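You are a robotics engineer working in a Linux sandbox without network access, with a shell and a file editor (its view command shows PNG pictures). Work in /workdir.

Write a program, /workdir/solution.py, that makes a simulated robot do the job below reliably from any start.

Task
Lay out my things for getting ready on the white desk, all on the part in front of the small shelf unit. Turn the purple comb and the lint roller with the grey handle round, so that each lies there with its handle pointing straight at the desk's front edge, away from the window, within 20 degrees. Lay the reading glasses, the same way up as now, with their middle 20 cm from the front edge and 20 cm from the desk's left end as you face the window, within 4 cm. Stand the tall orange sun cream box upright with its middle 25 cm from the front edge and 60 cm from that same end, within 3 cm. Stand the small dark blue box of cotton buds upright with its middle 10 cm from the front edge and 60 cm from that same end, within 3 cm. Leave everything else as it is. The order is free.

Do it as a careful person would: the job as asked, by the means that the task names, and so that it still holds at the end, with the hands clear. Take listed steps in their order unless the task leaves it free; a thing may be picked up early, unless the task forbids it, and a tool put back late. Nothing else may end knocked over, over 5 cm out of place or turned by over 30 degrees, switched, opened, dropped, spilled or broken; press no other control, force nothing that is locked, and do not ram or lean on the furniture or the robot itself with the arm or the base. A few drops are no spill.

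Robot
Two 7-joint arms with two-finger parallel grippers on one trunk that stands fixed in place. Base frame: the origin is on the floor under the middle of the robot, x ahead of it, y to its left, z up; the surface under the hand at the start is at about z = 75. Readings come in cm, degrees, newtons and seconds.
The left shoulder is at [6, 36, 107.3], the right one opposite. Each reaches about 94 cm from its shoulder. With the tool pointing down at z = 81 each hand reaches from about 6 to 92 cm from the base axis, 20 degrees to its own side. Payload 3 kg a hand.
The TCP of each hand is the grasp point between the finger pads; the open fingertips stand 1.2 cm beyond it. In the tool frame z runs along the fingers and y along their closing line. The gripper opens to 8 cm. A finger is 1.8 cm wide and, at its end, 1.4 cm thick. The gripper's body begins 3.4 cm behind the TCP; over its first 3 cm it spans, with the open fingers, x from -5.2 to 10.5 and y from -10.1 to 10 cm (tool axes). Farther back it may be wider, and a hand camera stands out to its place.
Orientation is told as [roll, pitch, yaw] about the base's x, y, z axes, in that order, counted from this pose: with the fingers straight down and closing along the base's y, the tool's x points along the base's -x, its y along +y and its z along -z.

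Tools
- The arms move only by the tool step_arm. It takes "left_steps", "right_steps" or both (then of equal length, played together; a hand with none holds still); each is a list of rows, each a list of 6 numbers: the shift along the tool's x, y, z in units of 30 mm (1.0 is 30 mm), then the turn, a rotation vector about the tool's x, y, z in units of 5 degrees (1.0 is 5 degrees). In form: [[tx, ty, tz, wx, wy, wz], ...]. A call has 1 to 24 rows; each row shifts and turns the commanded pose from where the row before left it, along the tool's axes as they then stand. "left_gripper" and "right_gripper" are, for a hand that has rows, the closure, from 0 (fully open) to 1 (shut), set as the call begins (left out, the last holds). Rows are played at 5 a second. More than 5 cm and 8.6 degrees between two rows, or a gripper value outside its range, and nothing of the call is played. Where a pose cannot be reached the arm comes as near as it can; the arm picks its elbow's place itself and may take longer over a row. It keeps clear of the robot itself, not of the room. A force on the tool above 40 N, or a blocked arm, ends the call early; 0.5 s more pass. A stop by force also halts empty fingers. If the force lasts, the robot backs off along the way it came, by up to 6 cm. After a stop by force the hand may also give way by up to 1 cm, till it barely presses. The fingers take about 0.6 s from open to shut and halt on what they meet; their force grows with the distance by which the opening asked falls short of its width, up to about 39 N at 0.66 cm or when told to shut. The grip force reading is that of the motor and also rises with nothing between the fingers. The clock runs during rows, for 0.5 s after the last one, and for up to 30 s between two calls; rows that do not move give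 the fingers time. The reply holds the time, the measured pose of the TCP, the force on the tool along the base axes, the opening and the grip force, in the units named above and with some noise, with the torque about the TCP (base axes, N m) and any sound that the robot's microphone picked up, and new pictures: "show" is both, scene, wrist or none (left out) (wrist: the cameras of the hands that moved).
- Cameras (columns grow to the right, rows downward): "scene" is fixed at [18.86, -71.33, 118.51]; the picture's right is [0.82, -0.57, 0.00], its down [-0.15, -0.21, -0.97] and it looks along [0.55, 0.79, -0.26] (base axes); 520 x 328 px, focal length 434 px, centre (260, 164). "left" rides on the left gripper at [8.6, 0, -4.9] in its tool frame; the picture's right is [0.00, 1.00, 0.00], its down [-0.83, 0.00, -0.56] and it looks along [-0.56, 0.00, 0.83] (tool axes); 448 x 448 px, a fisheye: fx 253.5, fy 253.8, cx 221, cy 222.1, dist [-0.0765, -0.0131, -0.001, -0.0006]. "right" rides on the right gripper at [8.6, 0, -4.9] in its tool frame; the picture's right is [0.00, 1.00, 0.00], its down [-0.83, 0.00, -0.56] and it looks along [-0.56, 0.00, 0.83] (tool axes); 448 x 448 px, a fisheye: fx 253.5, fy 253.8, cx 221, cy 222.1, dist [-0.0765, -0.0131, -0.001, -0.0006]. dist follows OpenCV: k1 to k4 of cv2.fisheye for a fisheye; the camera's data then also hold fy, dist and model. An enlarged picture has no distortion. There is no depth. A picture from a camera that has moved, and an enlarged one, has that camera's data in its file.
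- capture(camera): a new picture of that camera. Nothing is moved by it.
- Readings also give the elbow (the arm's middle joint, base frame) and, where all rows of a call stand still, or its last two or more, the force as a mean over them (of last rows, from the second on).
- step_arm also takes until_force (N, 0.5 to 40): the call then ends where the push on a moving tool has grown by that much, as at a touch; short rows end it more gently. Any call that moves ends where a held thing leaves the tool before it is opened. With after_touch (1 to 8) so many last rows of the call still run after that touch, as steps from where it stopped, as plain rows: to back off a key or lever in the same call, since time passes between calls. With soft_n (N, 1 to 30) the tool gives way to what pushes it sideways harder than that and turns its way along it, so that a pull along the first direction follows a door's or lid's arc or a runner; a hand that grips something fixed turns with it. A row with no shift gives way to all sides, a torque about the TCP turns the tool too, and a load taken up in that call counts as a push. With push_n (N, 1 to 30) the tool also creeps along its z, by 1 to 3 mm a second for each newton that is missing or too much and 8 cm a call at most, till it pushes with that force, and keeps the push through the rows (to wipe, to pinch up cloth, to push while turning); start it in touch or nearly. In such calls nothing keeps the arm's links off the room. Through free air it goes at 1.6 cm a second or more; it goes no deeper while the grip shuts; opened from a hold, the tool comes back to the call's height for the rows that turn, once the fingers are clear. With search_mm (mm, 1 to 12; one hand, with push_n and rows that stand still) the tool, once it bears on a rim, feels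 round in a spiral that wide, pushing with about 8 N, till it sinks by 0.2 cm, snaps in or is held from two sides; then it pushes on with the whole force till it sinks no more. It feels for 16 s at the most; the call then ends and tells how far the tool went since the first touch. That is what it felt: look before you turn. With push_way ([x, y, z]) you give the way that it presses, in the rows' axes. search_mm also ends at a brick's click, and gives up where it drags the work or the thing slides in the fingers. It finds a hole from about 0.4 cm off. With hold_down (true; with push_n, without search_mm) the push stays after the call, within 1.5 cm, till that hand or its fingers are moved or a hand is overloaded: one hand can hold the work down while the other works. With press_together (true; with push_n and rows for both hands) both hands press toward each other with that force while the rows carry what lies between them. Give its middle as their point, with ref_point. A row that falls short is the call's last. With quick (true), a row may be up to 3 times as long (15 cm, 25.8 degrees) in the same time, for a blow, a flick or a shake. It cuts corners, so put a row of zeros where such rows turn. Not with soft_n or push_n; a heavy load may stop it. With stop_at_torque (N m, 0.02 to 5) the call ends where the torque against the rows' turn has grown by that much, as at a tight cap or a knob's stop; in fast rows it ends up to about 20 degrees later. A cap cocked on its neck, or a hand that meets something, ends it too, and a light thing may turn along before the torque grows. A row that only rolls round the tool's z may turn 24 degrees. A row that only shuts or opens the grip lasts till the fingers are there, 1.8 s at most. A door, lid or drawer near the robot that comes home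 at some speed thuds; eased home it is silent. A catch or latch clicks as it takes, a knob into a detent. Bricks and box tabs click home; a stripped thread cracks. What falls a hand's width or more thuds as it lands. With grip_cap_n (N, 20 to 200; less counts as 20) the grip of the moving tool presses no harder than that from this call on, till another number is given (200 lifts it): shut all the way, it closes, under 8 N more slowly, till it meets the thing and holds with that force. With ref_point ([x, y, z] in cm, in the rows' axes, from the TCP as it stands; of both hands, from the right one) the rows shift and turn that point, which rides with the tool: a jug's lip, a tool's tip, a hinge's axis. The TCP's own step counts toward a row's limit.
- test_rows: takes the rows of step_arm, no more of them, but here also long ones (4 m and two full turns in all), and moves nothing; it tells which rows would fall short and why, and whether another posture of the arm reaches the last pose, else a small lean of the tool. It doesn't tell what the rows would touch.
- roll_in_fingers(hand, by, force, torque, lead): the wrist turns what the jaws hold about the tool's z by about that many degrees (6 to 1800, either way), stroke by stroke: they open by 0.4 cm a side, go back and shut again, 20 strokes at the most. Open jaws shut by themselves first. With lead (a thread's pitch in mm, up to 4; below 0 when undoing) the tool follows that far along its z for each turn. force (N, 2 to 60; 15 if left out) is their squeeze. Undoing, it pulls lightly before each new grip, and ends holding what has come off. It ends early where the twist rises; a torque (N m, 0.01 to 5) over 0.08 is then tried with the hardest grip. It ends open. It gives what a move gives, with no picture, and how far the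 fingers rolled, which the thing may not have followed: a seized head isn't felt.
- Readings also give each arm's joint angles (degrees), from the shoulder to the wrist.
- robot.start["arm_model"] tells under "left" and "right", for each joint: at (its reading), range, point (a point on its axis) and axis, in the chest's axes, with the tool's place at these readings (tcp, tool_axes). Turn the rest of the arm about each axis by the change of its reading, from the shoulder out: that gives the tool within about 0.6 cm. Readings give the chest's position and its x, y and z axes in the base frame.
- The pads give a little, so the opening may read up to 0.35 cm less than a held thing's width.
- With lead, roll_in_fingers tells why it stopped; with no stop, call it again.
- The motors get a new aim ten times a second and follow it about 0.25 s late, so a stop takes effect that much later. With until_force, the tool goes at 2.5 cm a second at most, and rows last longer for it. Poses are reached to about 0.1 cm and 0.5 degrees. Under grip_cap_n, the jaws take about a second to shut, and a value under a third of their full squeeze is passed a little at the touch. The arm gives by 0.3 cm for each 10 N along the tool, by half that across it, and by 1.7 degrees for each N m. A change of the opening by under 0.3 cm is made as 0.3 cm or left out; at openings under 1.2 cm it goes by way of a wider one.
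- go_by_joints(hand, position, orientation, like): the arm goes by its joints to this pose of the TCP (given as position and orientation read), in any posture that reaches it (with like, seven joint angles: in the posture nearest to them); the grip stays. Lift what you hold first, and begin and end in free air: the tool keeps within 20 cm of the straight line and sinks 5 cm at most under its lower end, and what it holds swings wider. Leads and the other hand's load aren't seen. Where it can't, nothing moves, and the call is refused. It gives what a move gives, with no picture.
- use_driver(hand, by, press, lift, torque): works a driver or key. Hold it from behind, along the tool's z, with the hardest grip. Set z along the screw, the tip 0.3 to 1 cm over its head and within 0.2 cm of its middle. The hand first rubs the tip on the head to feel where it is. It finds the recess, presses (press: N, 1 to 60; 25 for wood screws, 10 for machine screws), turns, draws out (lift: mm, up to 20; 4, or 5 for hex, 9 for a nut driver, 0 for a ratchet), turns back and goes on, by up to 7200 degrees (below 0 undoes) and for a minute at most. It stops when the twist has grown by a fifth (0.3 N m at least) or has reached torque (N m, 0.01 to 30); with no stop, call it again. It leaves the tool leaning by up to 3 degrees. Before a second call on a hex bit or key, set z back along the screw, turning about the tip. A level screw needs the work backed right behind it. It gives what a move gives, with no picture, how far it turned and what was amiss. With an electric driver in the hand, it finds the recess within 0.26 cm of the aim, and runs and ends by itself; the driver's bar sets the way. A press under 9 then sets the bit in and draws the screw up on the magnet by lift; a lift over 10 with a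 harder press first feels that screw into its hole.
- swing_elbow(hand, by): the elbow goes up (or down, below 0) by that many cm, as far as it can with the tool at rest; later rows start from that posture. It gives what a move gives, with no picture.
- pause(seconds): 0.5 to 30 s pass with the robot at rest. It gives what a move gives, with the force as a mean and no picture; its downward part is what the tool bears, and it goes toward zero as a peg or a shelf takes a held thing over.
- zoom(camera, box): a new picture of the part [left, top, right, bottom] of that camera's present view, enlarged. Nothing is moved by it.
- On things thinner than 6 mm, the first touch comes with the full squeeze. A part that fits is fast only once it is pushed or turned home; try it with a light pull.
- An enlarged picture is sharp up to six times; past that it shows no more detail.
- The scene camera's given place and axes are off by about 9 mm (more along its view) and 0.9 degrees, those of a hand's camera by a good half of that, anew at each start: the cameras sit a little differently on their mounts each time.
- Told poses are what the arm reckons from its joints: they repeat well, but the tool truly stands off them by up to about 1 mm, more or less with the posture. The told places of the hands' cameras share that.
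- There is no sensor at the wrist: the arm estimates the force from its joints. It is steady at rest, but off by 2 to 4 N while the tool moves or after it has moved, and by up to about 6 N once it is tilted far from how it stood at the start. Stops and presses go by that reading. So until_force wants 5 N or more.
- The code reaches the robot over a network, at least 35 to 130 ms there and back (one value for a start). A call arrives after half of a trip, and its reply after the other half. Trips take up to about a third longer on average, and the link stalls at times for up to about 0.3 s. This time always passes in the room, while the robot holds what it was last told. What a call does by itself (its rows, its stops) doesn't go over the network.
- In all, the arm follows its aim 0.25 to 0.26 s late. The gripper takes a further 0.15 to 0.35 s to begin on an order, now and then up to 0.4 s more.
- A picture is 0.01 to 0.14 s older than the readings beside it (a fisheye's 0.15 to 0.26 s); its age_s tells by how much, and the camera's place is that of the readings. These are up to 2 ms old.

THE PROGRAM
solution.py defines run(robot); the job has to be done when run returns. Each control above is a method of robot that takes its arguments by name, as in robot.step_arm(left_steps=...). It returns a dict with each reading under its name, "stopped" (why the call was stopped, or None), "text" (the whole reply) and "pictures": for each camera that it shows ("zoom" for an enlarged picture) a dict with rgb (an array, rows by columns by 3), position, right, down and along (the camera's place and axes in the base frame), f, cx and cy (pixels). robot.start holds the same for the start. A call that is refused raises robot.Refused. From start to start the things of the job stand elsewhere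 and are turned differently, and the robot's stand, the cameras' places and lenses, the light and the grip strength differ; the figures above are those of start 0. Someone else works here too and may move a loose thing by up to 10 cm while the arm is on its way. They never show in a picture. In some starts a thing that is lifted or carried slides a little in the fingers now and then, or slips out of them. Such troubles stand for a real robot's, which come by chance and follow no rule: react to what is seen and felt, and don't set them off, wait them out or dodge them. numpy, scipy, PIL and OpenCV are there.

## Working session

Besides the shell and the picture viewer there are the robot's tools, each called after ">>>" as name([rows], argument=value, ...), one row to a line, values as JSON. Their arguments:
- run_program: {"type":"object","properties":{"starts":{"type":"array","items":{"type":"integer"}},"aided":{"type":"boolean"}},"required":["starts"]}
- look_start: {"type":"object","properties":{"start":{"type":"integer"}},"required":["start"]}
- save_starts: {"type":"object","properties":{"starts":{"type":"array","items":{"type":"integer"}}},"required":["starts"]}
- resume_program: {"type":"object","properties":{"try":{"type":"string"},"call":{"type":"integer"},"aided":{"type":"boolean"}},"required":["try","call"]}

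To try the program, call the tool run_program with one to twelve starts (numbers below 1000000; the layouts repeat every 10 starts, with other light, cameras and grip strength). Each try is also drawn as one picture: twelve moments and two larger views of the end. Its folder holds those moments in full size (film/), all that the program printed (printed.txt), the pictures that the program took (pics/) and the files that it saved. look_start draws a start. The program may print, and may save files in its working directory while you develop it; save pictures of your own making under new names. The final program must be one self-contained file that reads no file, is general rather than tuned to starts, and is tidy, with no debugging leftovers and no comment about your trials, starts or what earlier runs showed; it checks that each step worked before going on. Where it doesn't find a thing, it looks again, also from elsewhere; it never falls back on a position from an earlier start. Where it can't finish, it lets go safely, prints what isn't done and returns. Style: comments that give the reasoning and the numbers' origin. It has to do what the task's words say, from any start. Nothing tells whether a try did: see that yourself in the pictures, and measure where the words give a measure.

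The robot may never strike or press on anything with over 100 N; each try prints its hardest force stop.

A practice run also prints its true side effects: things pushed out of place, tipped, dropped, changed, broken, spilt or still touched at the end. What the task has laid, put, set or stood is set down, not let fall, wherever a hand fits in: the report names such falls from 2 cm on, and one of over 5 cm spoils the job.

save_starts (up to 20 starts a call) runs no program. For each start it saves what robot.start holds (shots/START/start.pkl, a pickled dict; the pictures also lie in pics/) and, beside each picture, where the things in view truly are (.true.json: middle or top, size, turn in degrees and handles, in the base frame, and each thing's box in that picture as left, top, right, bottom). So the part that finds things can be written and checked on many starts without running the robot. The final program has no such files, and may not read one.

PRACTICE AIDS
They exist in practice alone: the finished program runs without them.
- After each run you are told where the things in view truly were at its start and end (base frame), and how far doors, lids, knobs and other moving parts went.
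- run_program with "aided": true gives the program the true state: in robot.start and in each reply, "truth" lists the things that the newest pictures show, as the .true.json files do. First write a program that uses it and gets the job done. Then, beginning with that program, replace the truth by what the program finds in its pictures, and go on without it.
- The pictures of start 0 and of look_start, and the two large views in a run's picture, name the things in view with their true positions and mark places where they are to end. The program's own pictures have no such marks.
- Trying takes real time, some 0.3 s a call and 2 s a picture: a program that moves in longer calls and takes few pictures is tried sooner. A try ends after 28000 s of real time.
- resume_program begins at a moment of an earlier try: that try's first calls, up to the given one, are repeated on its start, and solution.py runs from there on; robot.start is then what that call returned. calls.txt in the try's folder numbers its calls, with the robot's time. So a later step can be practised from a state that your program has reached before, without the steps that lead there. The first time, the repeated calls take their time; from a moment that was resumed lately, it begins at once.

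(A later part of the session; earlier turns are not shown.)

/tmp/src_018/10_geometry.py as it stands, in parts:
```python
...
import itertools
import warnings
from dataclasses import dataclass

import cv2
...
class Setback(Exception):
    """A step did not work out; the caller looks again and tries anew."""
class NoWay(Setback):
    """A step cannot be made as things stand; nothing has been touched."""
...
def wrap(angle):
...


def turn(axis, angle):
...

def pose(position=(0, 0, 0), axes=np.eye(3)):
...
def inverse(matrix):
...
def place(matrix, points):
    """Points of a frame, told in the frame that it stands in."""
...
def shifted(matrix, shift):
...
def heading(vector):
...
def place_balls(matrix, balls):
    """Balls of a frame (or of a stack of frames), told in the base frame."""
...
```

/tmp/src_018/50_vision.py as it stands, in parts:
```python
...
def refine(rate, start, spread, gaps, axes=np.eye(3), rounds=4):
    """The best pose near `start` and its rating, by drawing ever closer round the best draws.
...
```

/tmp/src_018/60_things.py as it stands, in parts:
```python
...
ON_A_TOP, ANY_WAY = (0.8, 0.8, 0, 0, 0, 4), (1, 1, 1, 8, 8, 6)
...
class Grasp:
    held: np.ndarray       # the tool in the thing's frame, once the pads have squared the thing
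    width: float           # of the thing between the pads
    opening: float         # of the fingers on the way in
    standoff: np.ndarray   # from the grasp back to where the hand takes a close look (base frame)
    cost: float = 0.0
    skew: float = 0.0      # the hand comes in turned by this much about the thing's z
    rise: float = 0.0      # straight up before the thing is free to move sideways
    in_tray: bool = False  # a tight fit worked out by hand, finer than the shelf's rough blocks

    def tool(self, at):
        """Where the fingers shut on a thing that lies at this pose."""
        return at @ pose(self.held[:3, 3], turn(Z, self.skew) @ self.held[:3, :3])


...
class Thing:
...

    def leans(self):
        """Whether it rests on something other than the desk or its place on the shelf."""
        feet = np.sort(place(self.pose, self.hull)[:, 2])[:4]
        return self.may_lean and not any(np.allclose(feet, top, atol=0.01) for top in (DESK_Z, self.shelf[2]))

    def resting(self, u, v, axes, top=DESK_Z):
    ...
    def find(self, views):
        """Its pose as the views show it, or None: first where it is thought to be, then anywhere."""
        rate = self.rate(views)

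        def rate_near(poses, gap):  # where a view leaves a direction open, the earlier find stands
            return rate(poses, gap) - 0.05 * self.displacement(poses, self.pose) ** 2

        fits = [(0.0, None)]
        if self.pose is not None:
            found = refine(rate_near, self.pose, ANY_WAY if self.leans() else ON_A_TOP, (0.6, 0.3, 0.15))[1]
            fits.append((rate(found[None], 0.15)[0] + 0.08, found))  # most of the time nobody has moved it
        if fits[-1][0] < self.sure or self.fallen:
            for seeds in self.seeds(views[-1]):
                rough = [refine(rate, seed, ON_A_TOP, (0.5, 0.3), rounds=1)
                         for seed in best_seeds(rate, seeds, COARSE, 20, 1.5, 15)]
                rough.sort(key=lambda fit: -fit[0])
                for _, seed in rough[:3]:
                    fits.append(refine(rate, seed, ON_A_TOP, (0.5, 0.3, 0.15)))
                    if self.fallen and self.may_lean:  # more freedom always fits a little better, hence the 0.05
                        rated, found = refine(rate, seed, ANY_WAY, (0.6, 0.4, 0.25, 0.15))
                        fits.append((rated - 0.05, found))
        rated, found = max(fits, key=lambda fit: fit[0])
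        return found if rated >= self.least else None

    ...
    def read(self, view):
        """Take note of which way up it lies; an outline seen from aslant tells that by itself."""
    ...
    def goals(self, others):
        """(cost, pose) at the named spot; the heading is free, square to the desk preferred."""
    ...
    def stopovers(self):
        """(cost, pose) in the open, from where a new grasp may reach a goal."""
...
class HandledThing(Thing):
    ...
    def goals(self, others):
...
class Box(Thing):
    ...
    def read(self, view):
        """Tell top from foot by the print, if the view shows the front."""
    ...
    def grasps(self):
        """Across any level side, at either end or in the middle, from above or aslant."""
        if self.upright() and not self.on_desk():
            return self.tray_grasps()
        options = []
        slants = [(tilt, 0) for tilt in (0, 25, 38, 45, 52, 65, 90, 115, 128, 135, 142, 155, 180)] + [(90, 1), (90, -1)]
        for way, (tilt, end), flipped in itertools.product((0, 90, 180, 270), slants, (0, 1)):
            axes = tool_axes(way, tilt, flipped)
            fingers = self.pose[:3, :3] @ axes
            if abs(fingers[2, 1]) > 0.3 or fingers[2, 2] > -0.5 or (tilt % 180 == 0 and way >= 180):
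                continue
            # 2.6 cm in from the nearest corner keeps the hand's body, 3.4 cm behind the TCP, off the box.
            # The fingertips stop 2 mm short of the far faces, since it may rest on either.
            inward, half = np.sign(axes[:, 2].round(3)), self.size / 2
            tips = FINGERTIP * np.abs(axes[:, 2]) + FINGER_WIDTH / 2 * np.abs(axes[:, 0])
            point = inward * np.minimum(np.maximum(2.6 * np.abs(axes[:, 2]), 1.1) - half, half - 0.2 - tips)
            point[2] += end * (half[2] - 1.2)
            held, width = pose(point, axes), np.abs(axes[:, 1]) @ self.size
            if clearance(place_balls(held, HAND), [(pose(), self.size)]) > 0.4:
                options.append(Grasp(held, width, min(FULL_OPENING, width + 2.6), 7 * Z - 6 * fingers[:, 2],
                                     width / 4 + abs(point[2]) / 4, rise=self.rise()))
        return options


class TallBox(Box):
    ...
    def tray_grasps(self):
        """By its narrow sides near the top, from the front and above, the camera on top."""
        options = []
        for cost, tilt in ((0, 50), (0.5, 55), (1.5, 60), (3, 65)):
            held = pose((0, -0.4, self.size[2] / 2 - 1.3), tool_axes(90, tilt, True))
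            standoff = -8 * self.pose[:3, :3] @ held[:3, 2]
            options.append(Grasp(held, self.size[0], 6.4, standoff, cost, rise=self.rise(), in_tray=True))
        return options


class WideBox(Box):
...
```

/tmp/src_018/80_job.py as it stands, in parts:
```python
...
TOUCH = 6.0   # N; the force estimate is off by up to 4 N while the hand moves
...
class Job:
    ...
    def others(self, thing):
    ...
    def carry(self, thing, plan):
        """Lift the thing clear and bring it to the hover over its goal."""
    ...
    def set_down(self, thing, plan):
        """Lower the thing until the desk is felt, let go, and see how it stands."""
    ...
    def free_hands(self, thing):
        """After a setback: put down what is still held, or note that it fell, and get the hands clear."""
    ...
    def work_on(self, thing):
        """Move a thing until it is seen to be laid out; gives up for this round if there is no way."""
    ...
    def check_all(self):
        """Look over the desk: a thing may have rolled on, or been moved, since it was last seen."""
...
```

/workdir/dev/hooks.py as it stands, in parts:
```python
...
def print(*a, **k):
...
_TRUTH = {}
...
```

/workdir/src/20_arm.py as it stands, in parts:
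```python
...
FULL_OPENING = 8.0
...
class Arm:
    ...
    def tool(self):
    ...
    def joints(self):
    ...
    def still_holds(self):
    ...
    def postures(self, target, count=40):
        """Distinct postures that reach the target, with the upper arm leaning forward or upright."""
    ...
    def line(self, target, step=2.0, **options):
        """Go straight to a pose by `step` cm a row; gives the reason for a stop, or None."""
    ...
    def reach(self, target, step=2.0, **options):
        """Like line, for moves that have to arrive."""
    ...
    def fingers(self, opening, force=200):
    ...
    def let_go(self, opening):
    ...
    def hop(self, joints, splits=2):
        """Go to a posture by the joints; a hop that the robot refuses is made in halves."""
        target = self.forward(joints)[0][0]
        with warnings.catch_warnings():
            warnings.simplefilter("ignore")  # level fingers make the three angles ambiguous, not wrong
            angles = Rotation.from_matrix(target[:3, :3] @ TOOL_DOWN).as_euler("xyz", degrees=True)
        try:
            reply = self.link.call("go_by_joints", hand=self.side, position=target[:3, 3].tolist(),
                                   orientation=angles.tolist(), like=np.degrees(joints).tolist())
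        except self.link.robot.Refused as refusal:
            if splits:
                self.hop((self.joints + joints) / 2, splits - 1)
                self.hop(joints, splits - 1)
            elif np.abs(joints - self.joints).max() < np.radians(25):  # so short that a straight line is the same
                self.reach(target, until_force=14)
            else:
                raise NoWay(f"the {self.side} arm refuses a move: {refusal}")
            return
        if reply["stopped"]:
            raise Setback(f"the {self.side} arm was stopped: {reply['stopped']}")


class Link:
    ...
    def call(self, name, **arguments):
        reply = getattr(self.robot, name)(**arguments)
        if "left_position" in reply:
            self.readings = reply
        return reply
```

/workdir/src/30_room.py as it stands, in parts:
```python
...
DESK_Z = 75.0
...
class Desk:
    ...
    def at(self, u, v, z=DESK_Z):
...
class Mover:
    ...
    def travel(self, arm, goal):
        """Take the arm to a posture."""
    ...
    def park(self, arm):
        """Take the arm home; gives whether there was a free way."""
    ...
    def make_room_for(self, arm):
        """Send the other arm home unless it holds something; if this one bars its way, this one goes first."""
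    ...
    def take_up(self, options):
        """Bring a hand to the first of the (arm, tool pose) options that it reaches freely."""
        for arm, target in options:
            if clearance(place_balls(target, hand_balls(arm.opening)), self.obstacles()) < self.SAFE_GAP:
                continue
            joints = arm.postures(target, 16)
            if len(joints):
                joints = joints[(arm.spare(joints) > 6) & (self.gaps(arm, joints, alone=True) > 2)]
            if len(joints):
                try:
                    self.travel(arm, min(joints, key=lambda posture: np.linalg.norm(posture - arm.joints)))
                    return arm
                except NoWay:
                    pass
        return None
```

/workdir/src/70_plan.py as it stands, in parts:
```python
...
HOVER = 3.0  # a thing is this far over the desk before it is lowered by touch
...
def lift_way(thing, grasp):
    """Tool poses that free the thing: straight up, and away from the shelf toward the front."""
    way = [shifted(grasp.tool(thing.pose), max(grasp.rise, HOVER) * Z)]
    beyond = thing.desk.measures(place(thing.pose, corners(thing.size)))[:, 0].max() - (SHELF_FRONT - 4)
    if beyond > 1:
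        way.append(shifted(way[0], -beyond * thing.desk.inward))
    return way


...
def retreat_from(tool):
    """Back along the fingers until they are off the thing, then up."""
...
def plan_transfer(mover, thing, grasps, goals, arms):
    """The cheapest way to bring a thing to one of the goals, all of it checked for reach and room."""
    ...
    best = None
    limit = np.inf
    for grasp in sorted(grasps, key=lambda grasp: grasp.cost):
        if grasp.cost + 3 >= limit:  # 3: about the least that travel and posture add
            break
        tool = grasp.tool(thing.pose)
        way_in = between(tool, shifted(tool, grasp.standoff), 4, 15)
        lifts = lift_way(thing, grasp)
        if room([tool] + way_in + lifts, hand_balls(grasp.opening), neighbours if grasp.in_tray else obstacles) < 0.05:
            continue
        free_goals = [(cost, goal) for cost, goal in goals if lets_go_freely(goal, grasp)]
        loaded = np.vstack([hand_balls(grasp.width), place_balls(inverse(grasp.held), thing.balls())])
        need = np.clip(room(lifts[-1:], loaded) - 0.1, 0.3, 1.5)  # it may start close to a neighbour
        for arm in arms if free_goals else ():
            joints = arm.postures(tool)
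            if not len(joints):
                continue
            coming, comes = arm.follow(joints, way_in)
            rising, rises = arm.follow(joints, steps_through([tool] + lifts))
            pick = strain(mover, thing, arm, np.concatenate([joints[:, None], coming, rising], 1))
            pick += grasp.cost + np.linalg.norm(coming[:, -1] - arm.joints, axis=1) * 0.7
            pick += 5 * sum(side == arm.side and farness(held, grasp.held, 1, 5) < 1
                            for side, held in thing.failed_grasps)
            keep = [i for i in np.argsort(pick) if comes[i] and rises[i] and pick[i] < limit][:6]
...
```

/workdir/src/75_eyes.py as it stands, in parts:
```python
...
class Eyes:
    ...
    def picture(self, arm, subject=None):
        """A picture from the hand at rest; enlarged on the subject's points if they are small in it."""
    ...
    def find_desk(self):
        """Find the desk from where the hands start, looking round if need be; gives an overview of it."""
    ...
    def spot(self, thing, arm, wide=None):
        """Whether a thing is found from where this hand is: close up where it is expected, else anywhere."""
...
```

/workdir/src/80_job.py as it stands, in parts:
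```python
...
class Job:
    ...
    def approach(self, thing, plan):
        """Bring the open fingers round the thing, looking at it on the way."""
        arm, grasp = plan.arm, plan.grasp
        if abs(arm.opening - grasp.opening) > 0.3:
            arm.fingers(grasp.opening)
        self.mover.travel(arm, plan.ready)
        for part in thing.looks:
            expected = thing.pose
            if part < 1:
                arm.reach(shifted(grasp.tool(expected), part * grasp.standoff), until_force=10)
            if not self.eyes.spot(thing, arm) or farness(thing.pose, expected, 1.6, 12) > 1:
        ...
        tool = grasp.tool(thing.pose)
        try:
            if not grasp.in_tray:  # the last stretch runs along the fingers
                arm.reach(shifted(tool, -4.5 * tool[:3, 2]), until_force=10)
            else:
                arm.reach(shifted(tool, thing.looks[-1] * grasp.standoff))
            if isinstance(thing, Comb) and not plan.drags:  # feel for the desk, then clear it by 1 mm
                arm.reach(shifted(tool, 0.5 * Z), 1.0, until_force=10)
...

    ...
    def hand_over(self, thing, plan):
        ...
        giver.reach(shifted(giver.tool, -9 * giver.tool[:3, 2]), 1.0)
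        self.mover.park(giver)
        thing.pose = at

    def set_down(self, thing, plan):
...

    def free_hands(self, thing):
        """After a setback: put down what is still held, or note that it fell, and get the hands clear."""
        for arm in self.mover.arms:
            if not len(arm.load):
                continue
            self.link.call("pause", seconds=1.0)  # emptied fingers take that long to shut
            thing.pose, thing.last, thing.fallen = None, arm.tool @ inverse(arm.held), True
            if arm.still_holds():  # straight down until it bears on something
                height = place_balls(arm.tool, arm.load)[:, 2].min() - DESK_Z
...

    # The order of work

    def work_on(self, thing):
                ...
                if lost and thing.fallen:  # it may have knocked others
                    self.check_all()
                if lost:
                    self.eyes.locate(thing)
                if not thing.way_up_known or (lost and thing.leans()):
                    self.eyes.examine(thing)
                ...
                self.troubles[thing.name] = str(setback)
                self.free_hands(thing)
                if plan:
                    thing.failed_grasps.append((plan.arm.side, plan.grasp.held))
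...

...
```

```bash
cd /workdir; cat > /tmp/ed.py <<'EOF'
def sub(f, a, b, n=1):
    f='/workdir/src/'+f if not f.startswith(('/','src','dev')) else f
    s=open(f).read(); assert s.count(a)>=1, (f,a)
    if n==1: assert s.count(a)==1,(f,a,s.count(a))
    open(f,'w').write(s.replace(a,b))
def cut(f, a, b, new):
    f='/workdir/src/'+f if not f.startswith(('/','src','dev')) else f
    s=open(f).read(); i=s.index(a); j=s.index(b,i) if b else len(s)
    open(f,'w').write(s[:i]+new+s[j:])
EOF
python3 - <<'EOF'
exec(open('/tmp/ed.py').read())
sub('10_geometry.py','import warnings\nfrom dataclasses','import warnings\nfrom contextlib import suppress\nfrom dataclasses')
sub('20_arm.py','''        except self.link.robot.Refused as refusal:
''','''        except NoWay:
''')
sub('20_arm.py','''                raise NoWay(f"the {self.side} arm refuses a move: {refusal}")
''','''                raise
''')
sub('20_arm.py','''        reply = getattr(self.robot, name)(**arguments)
''','''        try:
            reply = getattr(self.robot, name)(**arguments)
        except self.robot.Refused as refusal:
            raise NoWay(f"{name} was refused: {refusal}") from refusal
''')
f='60_things.py'
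sub(f,'''    in_tray: bool = False  # a tight fit worked out by hand, finer than the shelf's rough blocks
''','''    tight: bool = False    # its way in and out is known to fit, closer than the shelf's rough blocks allow
    funnel: tuple = ()     # shifts from the grasp that the way in passes through (the thing's axes)
''')
sub(f,'in_tray=True','tight=True',0)
sub('70_plan.py','grasp.in_tray','grasp.tight'); 
sub(f,'''    def leans(self):
        """Whether it rests on something other than the desk or its place on the shelf."""
        feet = np.sort(place(self.pose, self.hull)[:, 2])[:4]
        return self.may_lean and not any(np.allclose(feet, top, atol=0.01) for top in (DESK_Z, self.shelf[2]))
''','''    def leans(self, at):
        """Whether at this pose it rests on something other than the desk or its place on the shelf."""
        feet = np.sort(place(at, self.hull)[:, 2])[:4]
        return self.may_lean and not any(np.allclose(feet, top, atol=0.01) for top in (DESK_Z, self.shelf[2]))

    def oddness(self, at):
        """What comes off the rating of a pose that leans, which always fits a little better, or that is sunk in."""
        if not self.leans(at):
            return 0.0
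        floor = self.shelf[2] if at[2, 3] > self.shelf[2] else DESK_Z
        return 0.05 + 0.1 * max(0.0, floor - 0.7 - place(at, self.hull)[:, 2].min())

    def rise(self):
        """How far it has to go straight up before it is free to move sideways."""
        return 0.0
''')
sub(f,'ANY_WAY if self.leans() else','ANY_WAY if self.leans(self.pose) else')
sub(f,'''                    if self.fallen and self.may_lean:  # more freedom always fits a little better, hence the 0.05
                        rated, found = refine(rate, seed, ANY_WAY, (0.6, 0.4, 0.25, 0.15))
                        fits.append((rated - 0.05, found))
        rated, found = max(fits, key=lambda fit: fit[0])
''','''                    if self.fallen and self.may_lean:
                        fits.append(refine(rate, seed, ANY_WAY, (0.6, 0.4, 0.25, 0.15)))
        rated, found = max(((rated - self.oddness(at), at) for rated, at in fits), key=lambda fit: fit[0],
                           default=(0.0, None))
''')
sub(f,'''        fits = [(0.0, None)]
''','''        fits = []
''')
sub(f,'if fits[-1][0] < self.sure or self.fallen:','if not fits or fits[0][0] < self.sure or self.fallen:')
sub(f,'''    rise: float = 0.0      # straight up before the thing is free to move sideways
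''','')
sub(f,''',
                                     width / 4 + abs(point[2]) / 4, rise=self.rise()))''',''',
                                     width / 4 + abs(point[2]) / 4))''')
sub(f,'rise=self.rise(), ','',0)
sub('70_plan.py','max(grasp.rise, HOVER)','max(thing.rise(), HOVER)')
sub('70_plan.py','''            joints = arm.postures(tool)
            if not len(joints):''','''            joints = arm.joints[None] if len(arm.load) else arm.postures(tool)
            if not len(joints):''')
f='80_job.py'
sub(f,'thing.leans()','thing.leans(thing.pose)')
sub(f,'''            if not grasp.in_tray:  # the last stretch runs along the fingers
                arm.reach(shifted(tool, -4.5 * tool[:3, 2]), until_force=10)
            else:
                arm.reach(shifted(tool, thing.looks[-1] * grasp.standoff))
''','''            if grasp.tight:
                arm.reach(shifted(tool, thing.looks[-1] * grasp.standoff))
            else:  # the last stretch runs along the fingers
                arm.reach(shifted(tool, -4.5 * tool[:3, 2]), until_force=10)
            for shift in grasp.funnel:
                arm.reach(shifted(tool, thing.pose[:3, :3] @ shift), 0.5, until_force=8)
''')
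sub(f,'''        self.mover.park(giver)
        thing.pose = at
''','''        if not self.mover.park(giver):
            raise Setback("the first hand finds no way back")
        thing.pose = at
''')
cut(f,'    def free_hands','    # The order of work','''    def put_aside(self, thing, arm):
        """Carry on with what a hand still holds after a setback, to any place where it can be set down."""
        self.mover.make_room_for(arm)
        thing.pose = arm.tool @ inverse(arm.held)
        grasp = Grasp(arm.held, arm.held_width, min(FULL_OPENING, arm.held_width + 2.6), Z, tight=True)
        places = thing.goals(self.others(thing)) + thing.stopovers() + [(3, thing.last)]
        plan = plan_transfer(self.mover, thing, [grasp], places, [arm])
        if plan:
            self.carry(thing, plan)
            self.set_down(thing, plan)

    def free_hand(self, thing, arm):
        """After a setback: put down what is still held, or note that it fell, and get the hand clear."""
        self.link.call("pause", seconds=1.0)  # emptied fingers take that long to shut
        if arm.still_holds():
            with suppress(Setback):
                self.put_aside(thing, arm)
            if not len(arm.load):
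                return
            self.link.call("pause", seconds=1.0)
        thing.pose, thing.last, thing.fallen = None, arm.tool @ inverse(arm.held), True
        if arm.still_holds():  # as a last resort straight down; it is only let go once it bears on something
            height = place_balls(arm.tool, arm.load)[:, 2].min() - DESK_Z
            if not arm.line(shifted(arm.tool, -(height + 3) * Z), 0.3, until_force=TOUCH):
                raise Setback(f"the {arm.side} hand finds nowhere to put the {thing.name} down")
            arm.let_go(min(FULL_OPENING, arm.held_width + 2.6))
        for target in retreat_from(arm.tool):  # shut fingers stay so until they are clear of what fell
            arm.line(target, until_force=12)
        arm.let_go(FULL_OPENING)

''')
sub(f,'''                self.free_hands(thing)
''','''                for arm in self.mover.arms:
                    if len(arm.load):
                        self.free_hand(thing, arm)
''')
sub(f,'''            self.check_all()
            if all(thing.done for thing in self.things):
                return
''','''            with suppress(Setback):  # each thing has had a look of its own as it was set down
                self.check_all()
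            if all(thing.done for thing in self.things):
                return
''')
sub(f,'''        for arm in self.mover.arms:
            try:
                self.mover.park(arm)
            except Setback as setback:
                print(setback)
''','''        for arm in 2 * self.mover.arms:  # twice, since one may bar the other's way
            with suppress(Setback):
                self.mover.park(arm)
''')
EOF
grep -n "rise" src/*.py
cat > dev/window.py <<'EOF'

# ---- measures how far the hand may be off sideways at the blue box
_approach = Job.approach
def _probing(self, thing, plan):
    if not thing.name.startswith('blue'):
        return _approach(self, thing, plan)
    arm, grasp = plan.arm, plan.grasp
    arm.fingers(grasp.opening); self.mover.travel(arm, plan.ready); self.eyes.spot(thing, arm)
    def T(): 
        t = _TRUTH['blue cotton bud box']; return pose(t['centre'], turn(Z, t['yaw']))
    for part in (0.6, 0.35):
        arm.reach(shifted(grasp.tool(thing.pose), part * grasp.standoff)); self.eyes.spot(thing, arm)
        print('look', part, 'error', place(inverse(T()), thing.pose[:3, 3]), wrap(heading(thing.pose[:3, 0]) - heading(T()[:3, 0])))
    for side in (-1, 1):
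        t0 = T(); tool = grasp.tool(t0)
        arm.reach(shifted(tool, 0.4 * grasp.standoff)); arm.reach(tool, 0.5); self.eyes.picture(arm)
        for d in np.arange(0.1, 0.8, 0.07):
            arm.reach(shifted(tool, side * d * t0[:3, 0]), 0.5)
            r = self.link.call('step_arm', **{arm.side + '_steps': [[0.0] * 6]})
            moved = place(inverse(t0), T()[:3, 3])
            print('offset %.2f' % (side * d), 'hand', (arm.tool[:3, 3] - tool[:3, 3]) @ t0[:3, :3], 'box', moved, 'opening', arm.opening)
            if abs(moved[0]) > 0.12: break
        arm.reach(grasp.tool(T())); arm.reach(shifted(grasp.tool(T()), 0.6 * grasp.standoff))
    raise SystemExit
Job.approach = _probing
def _only_blue(self):
    self.eyes.find_desk(); desk = self.mover.desk
    self.things = self.mover.things = [WideBox(desk)]
    try: self.work_on(self.things[0])
    except SystemExit: pass
Job.run = _only_blue
EOF
./build.sh dev 1 dev/window.py
```

```text
src/60_things.py:90:    def rise(self):
src/60_things.py:427:    def rise(self):
src/70_plan.py:31:    way = [shifted(grasp.tool(thing.pose), max(thing.rise(), HOVER) * Z)]
src/70_plan.py:98:            rising, rises = arm.follow(joints, steps_through([tool] + lifts))
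src/70_plan.py:103:            keep = [i for i in np.argsort(pick) if comes[i] and rises[i] and pick[i] < limit][:6]
2183 solution.py
```

>>> run_program(starts=[56,62,63,64], aided=true)

```text
start 56: the program ran to its end; ended at 78 s after 62 calls; force stops 0; side effects: none; picture: runs/019_start56/film.png
truly, at the start (base frame, cm): purple comb middle [62.0, 4.8, 75.2], turned 32.0 degrees; window desk top top [68.5, -5.0, 75.0], turned -90.0 degrees; lint roller middle [62.8, -9.8, 77.6], turned -147.0 degrees; reading glasses middle [85.2, 5.3, 103.9], turned -60.0 degrees; orange sun cream box middle [91.2, -7.7, 97.5], turned -90.0 degrees; blue cotton bud box middle [88.1, -8.6, 94.3], turned -90.0 degrees; nail polish cap middle [88.7, -15.3, 96.6], turned -90.0 degrees
truly, at the end (base frame, cm): purple comb middle [62.0, 4.8, 75.2], turned 32.0 degrees; window desk top top [68.5, -5.0, 75.0], turned -90.0 degrees; lint roller middle [62.8, -9.8, 77.6], turned -147.0 degrees; reading glasses middle [85.2, 5.3, 103.9], turned -60.0 degrees; orange sun cream box middle [91.2, -7.7, 97.5], turned -90.0 degrees; blue cotton bud box middle [88.2, -8.6, 94.3], turned -89.0 degrees
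truly, parts that move: brown hair clip jaw turns from 0 (shut) to 55 (open) degrees: -0 at the start, -0 to -0 on the way, -0 at the end; upper pink drawer slides from 0 (shut) to 90 (open) mm: 0 at the start, 0 to 0 on the way, 0 at the end; black hair clip jaw turns from 0 (shut) to 55 (open) degrees: -0 at the start, -0 to -0 on the way, -0 at the end; black hair clip jaw turns from 0 (shut) to 55 (open) degrees: -0 at the start, -0 to -0 on the way, -0 at the end; black hair clip jaw turns from 0 (shut) to 55 (open) degrees: -0 at the start, -0 to -0 on the way, -0 at the end
FAILED -147 deg (11,44), -148 deg (10,29), 16.0 cm, 31.6 cm, 23.3 cm {} done [0]

start 62: the program ran to its end; ended at 66 s after 63 calls; force stops 0; side effects: none; picture: runs/019_start62/film.png
truly, at the start (base frame, cm): purple comb middle [70.4, 6.5, 75.2], turned -22.0 degrees; window desk top top [68.5, 0.0, 75.0], turned -90.0 degrees; lint roller middle [67.7, -3.4, 77.6], turned -163.0 degrees; reading glasses middle [85.2, 10.3, 103.9], turned -60.0 degrees; orange sun cream box middle [91.3, -2.7, 97.5], turned -90.0 degrees; blue cotton bud box middle [88.2, -3.6, 94.3], turned -90.0 degrees; green game counter middle [86.2, 27.2, 95.0], turned -128.0 degrees; orange pencil middle [90.2, 34.7, 99.5], turned -90.0 degrees; purple game counter middle [86.7, 25.3, 94.3], turned -77.0 degrees; blue ballpoint pen middle [89.8, 31.6, 97.4], turned -90.0 degrees; white compact middle [87.4, 7.7, 102.1], turned -83.0 degrees; black ballpoint pen middle [89.7, 33.0, 96.8], turned -90.0 degrees; clear plastic cup middle [88.3, 25.9, 95.0], turned -90.0 degrees; pink game counter middle [88.2, 24.0, 94.9], turned -82.0 degrees; black ballpoint pen middle [91.4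, 30.3, 97.9], turned -90.0 degrees; pink game counter middle [89.8, 24.7, 95.2], turned -88.0 degrees
truly, at the end (base frame, cm): purple comb middle [70.4, 6.5, 75.2], turned -22.0 degrees; window desk top top [68.5, 0.0, 75.0], turned -90.0 degrees; lint roller middle [67.7, -3.4, 77.6], turned -163.0 degrees; reading glasses middle [85.2, 10.3, 103.9], turned -60.0 degrees; orange sun cream box middle [91.3, -2.7, 97.5], turned -90.0 degrees; blue cotton bud box middle [88.2, -3.6, 94.3], turned -89.0 degrees
truly, parts that move: brown hair clip jaw turns from 0 (shut) to 55 (open) degrees: -0 at the start, -0 to -0 on the way, -0 at the end; upper pink drawer slides from 0 (shut) to 90 (open) mm: 0 at the start, 0 to 0 on the way, 0 at the end; black hair clip jaw turns from 0 (shut) to 55 (open) degrees: -0 at the start, -0 to -0 on the way, -0 at the end; black hair clip jaw turns from 0 (shut) to 55 (open) degrees: -0 at the start, -0 to -0 on the way, -0 at the end; lower pink drawer slides from 0 (shut) to 90 (open) mm: 0 at the start, 0 to 0 on the way, 0 at the end; black hair clip jaw turns from 0 (shut) to 55 (open) degrees: -0 at the start, -0 to -0 on the way, -0 at the end
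FAILED -163 deg (16,42), 158 deg (19,32), 16.0 cm, 31.6 cm, 23.3 cm {} done [0]

start 63: the program ran to its end; ended at 76 s after 68 calls; force stops 0; side effects: none; picture: runs/019_start63/film.png
truly, at the start (base frame, cm): purple comb middle [57.9, 9.0, 75.2], turned -85.0 degrees; window desk top top [63.5, 0.0, 75.0], turned -90.0 degrees; lint roller middle [57.3, -9.7, 77.6], turned 28.0 degrees; reading glasses middle [80.2, 10.3, 103.9], turned -60.0 degrees; orange sun cream box middle [86.2, -2.7, 97.5], turned -90.0 degrees; blue cotton bud box middle [83.1, -3.6, 94.3], turned -90.0 degrees; white compact middle [82.5, 7.7, 102.1], turned -83.0 degrees; purple game counter middle [81.7, 25.3, 94.3], turned -77.0 degrees; orange pencil middle [85.2, 34.7, 99.5], turned -90.0 degrees; blue ballpoint pen middle [84.8, 31.6, 97.4], turned -90.0 degrees; pink game counter middle [83.2, 24.0, 94.9], turned -82.0 degrees; clear plastic cup middle [83.3, 25.8, 95.0], turned -90.0 degrees; black ballpoint pen middle [84.7, 33.0, 96.8], turned -90.0 degrees; black ballpoint pen middle [86.4, 30.3, 97.9], turned -90.0 degrees; pink game counter middle [84.8, 24.7, 95.2], turned -88.0 degrees; pink game counter middle [83.0, 24.2, 93.2], turned -82.0 degrees
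truly, at the end (base frame, cm): purple comb middle [57.9, 9.0, 75.2], turned -85.0 degrees; window desk top top [63.5, 0.0, 75.0], turned -90.0 degrees; lint roller middle [57.3, -9.7, 77.6], turned 28.0 degrees; reading glasses middle [80.2, 10.3, 103.9], turned -60.0 degrees; orange sun cream box middle [86.2, -2.7, 97.5], turned -90.0 degrees; blue cotton bud box middle [83.2, -3.7, 94.3], turned -88.0 degrees
truly, parts that move: black hair clip jaw turns from 0 (shut) to 55 (open) degrees: -0 at the start, -0 to -0 on the way, -0 at the end; brown hair clip jaw turns from 0 (shut) to 55 (open) degrees: -0 at the start, -0 to -0 on the way, -0 at the end; upper pink drawer slides from 0 (shut) to 90 (open) mm: 0 at the start, 0 to 0 on the way, 0 at the end; black hair clip jaw turns from 0 (shut) to 55 (open) degrees: -0 at the start, -0 to -0 on the way, -0 at the end; black hair clip jaw turns from 0 (shut) to 55 (open) degrees: -0 at the start, -0 to -0 on the way, -0 at the end
FAILED 28 deg (10,49), 95 deg (11,30), 16.0 cm, 31.6 cm, 23.3 cm {} done [0]

start 64: the program ran to its end; ended at 62 s after 62 calls; force stops 0; side effects: none; picture: runs/019_start64/film.png
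truly, at the start (base frame, cm): purple comb middle [65.0, 13.0, 75.2], turned 0.0 degrees; window desk top top [68.5, 5.0, 75.0], turned -90.0 degrees; lint roller middle [60.6, 2.4, 77.6], turned -145.0 degrees; reading glasses middle [85.2, 15.3, 103.9], turned -60.0 degrees; orange sun cream box middle [91.3, 2.3, 97.5], turned -90.0 degrees; blue cotton bud box middle [88.2, 1.4, 94.3], turned -90.0 degrees; orange pencil middle [90.2, 39.7, 99.5], turned -90.0 degrees; green game counter middle [86.2, 32.2, 95.0], turned -128.0 degrees; blue ballpoint pen middle [89.8, 36.6, 97.4], turned -90.0 degrees; purple game counter middle [86.7, 30.3, 94.3], turned -77.0 degrees; black ballpoint pen middle [89.7, 38.0, 96.8], turned -90.0 degrees; white compact middle [87.5, 12.7, 102.1], turned -83.0 degrees; black ballpoint pen middle [91.4, 35.3, 97.9], turned -90.0 degrees; clear plastic cup middle [88.3, 30.8, 95.0], turned -90.0 degrees; pink game counter middle [88.2, 28.9, 94.9], turned -82.0 degrees; yellow game counter middle [88.5, 32.7, 94.6], turned -82.0 degrees
truly, at the end (base frame, cm): purple comb middle [65.0, 13.0, 75.2], turned 0.0 degrees; window desk top top [68.5, 5.0, 75.0], turned -90.0 degrees; lint roller middle [60.6, 2.4, 77.6], turned -145.0 degrees; reading glasses middle [85.2, 15.3, 103.9], turned -60.0 degrees; orange sun cream box middle [91.3, 2.3, 97.5], turned -90.0 degrees; blue cotton bud box middle [88.2, 1.5, 94.3], turned -89.0 degrees
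truly, parts that move: brown hair clip jaw turns from 0 (shut) to 55 (open) degrees: -0 at the start, -0 to -0 on the way, -0 at the end; upper pink drawer slides from 0 (shut) to 90 (open) mm: 0 at the start, 0 to 0 on the way, 0 at the end; black hair clip jaw turns from 0 (shut) to 55 (open) degrees: -0 at the start, -0 to -0 on the way, -0 at the end; black hair clip jaw turns from 0 (shut) to 55 (open) degrees: -0 at the start, -0 to -0 on the way, -0 at the end
FAILED -145 deg (9,42), -180 deg (13,31), 16.0 cm, 31.7 cm, 23.3 cm {} done [0]
```

```bash
cd /workdir; for s in 56 62 63 64; do echo == $s; grep -v "truth\]" runs/019_start$s/dev.txt | cut -c1-130; done; python3 dev/sel.py 019_start56,019_start63 4 380 "'_probing' in s" 1,2,3
```

```text
== 56
  21 #11   plan blue box of  left cost 2.1 goal [10.  60.  78.9] up 1.0  tilt 86 w 7.2 0.1s
  31 #19 look 0.6 error [-0.11  0.2  -0.  ] -0.5651220641484542
  33 #22 look 0.35 error [-0.07  0.2  -0.  ] -1.2835923901204467
  40 #28 offset -0.10 hand [-0.   -0.01 -0.01] box [0. 0. 0.] opening 8.01
  42 #30 offset -0.17 hand [-0.21  0.    0.03] box [0. 0. 0.] opening 8.01
  44 #32 offset -0.24 hand [-0.22  0.    0.02] box [0. 0. 0.] opening 8.01
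  45 #34 offset -0.31 hand [-0.3   0.05 -0.07] box [0.  0.1 0. ] opening 8.01
  47 #36 offset -0.38 hand [-0.35 -0.05  0.02] box [-0.1  0.   0. ] opening 8.01
  49 #38 offset -0.45 hand [-0.42  0.02  0.04] box [-0.2  0.   0. ] opening 8.01
  56 #46 offset 0.10 hand [ 0.09 -0.   -0.03] box [0. 0. 0.] opening 8.01
  58 #48 offset 0.17 hand [0.24 0.02 0.08] box [0. 0. 0.] opening 8.01
  60 #50 offset 0.24 hand [ 0.23  0.02 -0.04] box [0. 0. 0.] opening 8.01
  61 #52 offset 0.31 hand [ 0.32 -0.05  0.  ] box [0. 0. 0.] opening 8.01
  63 #54 offset 0.38 hand [ 0.32 -0.05  0.  ] box [0. 0. 0.] opening 8.01
  65 #56 offset 0.45 hand [ 0.47 -0.    0.  ] box [0.2 0.1 0. ] opening 8.01
  78 #62 Not done: blue box of cotton buds (not seen at its place)
  78 #62 cpu 6 s FAILED -147 deg (11,44), -148 deg (10,29), 16.0 cm, 31.6 cm, 23.3 cm
== 62
  20 #12   plan blue box of  left cost 1.9 goal [10.  60.  78.9] up 1.0  tilt 86 w 7.2 0.1s
  29 #20 look 0.6 error [ 0.14  0.21 -0.  ] 0.21108967553038838
  31 #23 look 0.35 error [ 0.12  0.24 -0.  ] -0.1540878549959075
  36 #29 offset -0.10 hand [-0.14  0.05 -0.03] box [0. 0. 0.] opening 7.99
  37 #31 offset -0.17 hand [-0.14  0.05 -0.02] box [0. 0. 0.] opening 7.99
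  39 #33 offset -0.24 hand [-0.24  0.01 -0.02] box [0. 0. 0.] opening 7.99
  40 #35 offset -0.31 hand [-0.31 -0.02  0.09] box [ 0.  -0.1  0. ] opening 7.99
  42 #37 offset -0.38 hand [-0.3  -0.04  0.01] box [ 0.  -0.1  0. ] opening 7.99
  43 #39 offset -0.45 hand [-0.52  0.02 -0.02] box [-0.2  0.   0. ] opening 7.99
  50 #47 offset 0.10 hand [0.11 0.05 0.04] box [0. 0. 0.] opening 7.99
  52 #49 offset 0.17 hand [ 0.15 -0.05  0.03] box [0. 0. 0.] opening 7.99
  53 #51 offset 0.24 hand [ 0.29  0.04 -0.03] box [0. 0. 0.] opening 7.99
  55 #53 offset 0.31 hand [0.28 0.02 0.08] box [0. 0. 0.] opening 7.99
  56 #55 offset 0.38 hand [ 0.41  0.   -0.05] box [ 0.1 -0.   0. ] opening 7.99
  58 #57 offset 0.45 hand [ 0.41  0.   -0.06] box [ 0.1 -0.   0. ] opening 7.99
  59 #59 offset 0.52 hand [ 0.55 -0.04  0.07] box [ 0.2 -0.   0. ] opening 7.99
  66 #63 Not done: blue box of cotton buds (not seen at its place)
  66 #63 cpu 6 s FAILED -163 deg (16,42), 158 deg (19,32), 16.0 cm, 31.6 cm, 23.3 cm
== 63
  14 #9   plan blue box of  left cost 2.0 goal [10.  60.  78.9] up 1.0  tilt 86 w 7.2 0.1s
  31 #20 look 0.6 error [ 0.    0.33 -0.  ] 0.7326379603994724
  33 #23 look 0.35 error [ 0.03  0.37 -0.  ] 0.3598351123537782
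  38 #29 offset -0.10 hand [-0.12  0.04  0.03] box [0. 0. 0.] opening 8.0
  40 #31 offset -0.17 hand [-0.17 -0.02  0.  ] box [0. 0. 0.] opening 8.0
  42 #33 offset -0.24 hand [-0.25  0.04  0.02] box [0. 0. 0.] opening 8.0
  44 #35 offset -0.31 hand [-0.25  0.04  0.02] box [0. 0. 0.] opening 8.0
  45 #37 offset -0.38 hand [-0.4  -0.05 -0.07] box [-0.1  0.1  0. ] opening 8.0
  47 #39 offset -0.45 hand [-0.49  0.02  0.02] box [-0.1  0.1  0. ] opening 8.0
  48 #41 offset -0.52 hand [-0.49  0.02  0.02] box [-0.1  0.1  0. ] opening 8.0
  50 #43 offset -0.59 hand [-0.58 -0.06 -0.02] box [-0.2  0.1  0. ] opening 8.0
  58 #51 offset 0.10 hand [ 0.13  0.04 -0.01] box [0. 0. 0.] opening 8.0
  59 #53 offset 0.17 hand [ 0.18 -0.03 -0.03] box [0. 0. 0.] opening 8.0
  61 #55 offset 0.24 hand [ 0.19 -0.03  0.07] box [0. 0. 0.] opening 8.0
  63 #57 offset 0.31 hand [ 0.31 -0.   -0.03] box [ 0.  -0.1  0. ] opening 8.0
  64 #59 offset 0.38 hand [ 0.39  0.07 -0.04] box [0.1 0.  0. ] opening 8.0
  66 #61 offset 0.45 hand [0.47 0.02 0.  ] box [0.1 0.  0. ] opening 8.0
  68 #63 offset 0.52 hand [ 0.54 -0.02  0.01] box [0.3 0.  0. ] opening 8.0
  76 #68 Not done: blue box of cotton buds (not seen at its place)
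  76 #68 cpu 7 s FAILED 28 deg (10,49), 95 deg (11,30), 16.0 cm, 31.6 cm, 23.3 cm
== 64
  13 #9   plan blue box of  left cost 1.9 goal [10.  60.  78.9] up 1.0  tilt 86 w 7.2 0.1s
  22 #17 look 0.6 error [-0.04  0.15  0.  ] -0.6733710868487037
  24 #20 look 0.35 error [-0.04  0.2   0.  ] -0.8577091457575818
  29 #26 offset -0.10 hand [-0.1  -0.   -0.02] box [0. 0. 0.] opening 8.0
  31 #28 offset -0.17 hand [-0.13  0.03  0.01] box [0. 0. 0.] opening 8.0
  32 #30 offset -0.24 hand [-0.22 -0.03  0.03] box [0. 0. 0.] opening 8.0
  34 #32 offset -0.31 hand [-0.34 -0.01  0.02] box [ 0.  -0.1  0. ] opening 8.0
  35 #34 offset -0.38 hand [-0.42  0.05 -0.09] box [-0.1  0.   0. ] opening 8.0
  37 #36 offset -0.45 hand [-0.47 -0.02  0.06] box [-0.1  0.   0. ] opening 8.0
  38 #38 offset -0.52 hand [-0.49 -0.   -0.04] box [-0.1  0.   0. ] opening 8.0
  40 #40 offset -0.59 hand [-0.56 -0.01 -0.01] box [-0.3  0.   0. ] opening 8.0
  47 #48 offset 0.10 hand [ 0.07 -0.02 -0.01] box [-0.  0.  0.] opening 8.0
  49 #50 offset 0.17 hand [ 0.21 -0.03 -0.02] box [-0.  0.  0.] opening 8.0
  50 #52 offset 0.24 hand [ 0.26  0.06 -0.03] box [-0.  0.  0.] opening 8.0
  52 #54 offset 0.31 hand [ 0.33 -0.01 -0.03] box [-0.  0.  0.] opening 8.0
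  53 #56 offset 0.38 hand [0.34 0.   0.09] box [-0.  0.  0.] opening 8.0
  55 #58 offset 0.45 hand [ 0.47 -0.04 -0.02] box [ 0.2 -0.   0. ] opening 8.0
  62 #62 Not done: blue box of cotton buds (not seen at its place)
  62 #62 cpu 6 s FAILED -145 deg (9,42), -180 deg (13,31), 16.0 cm, 31.7 cm, 23.3 cm
6
```

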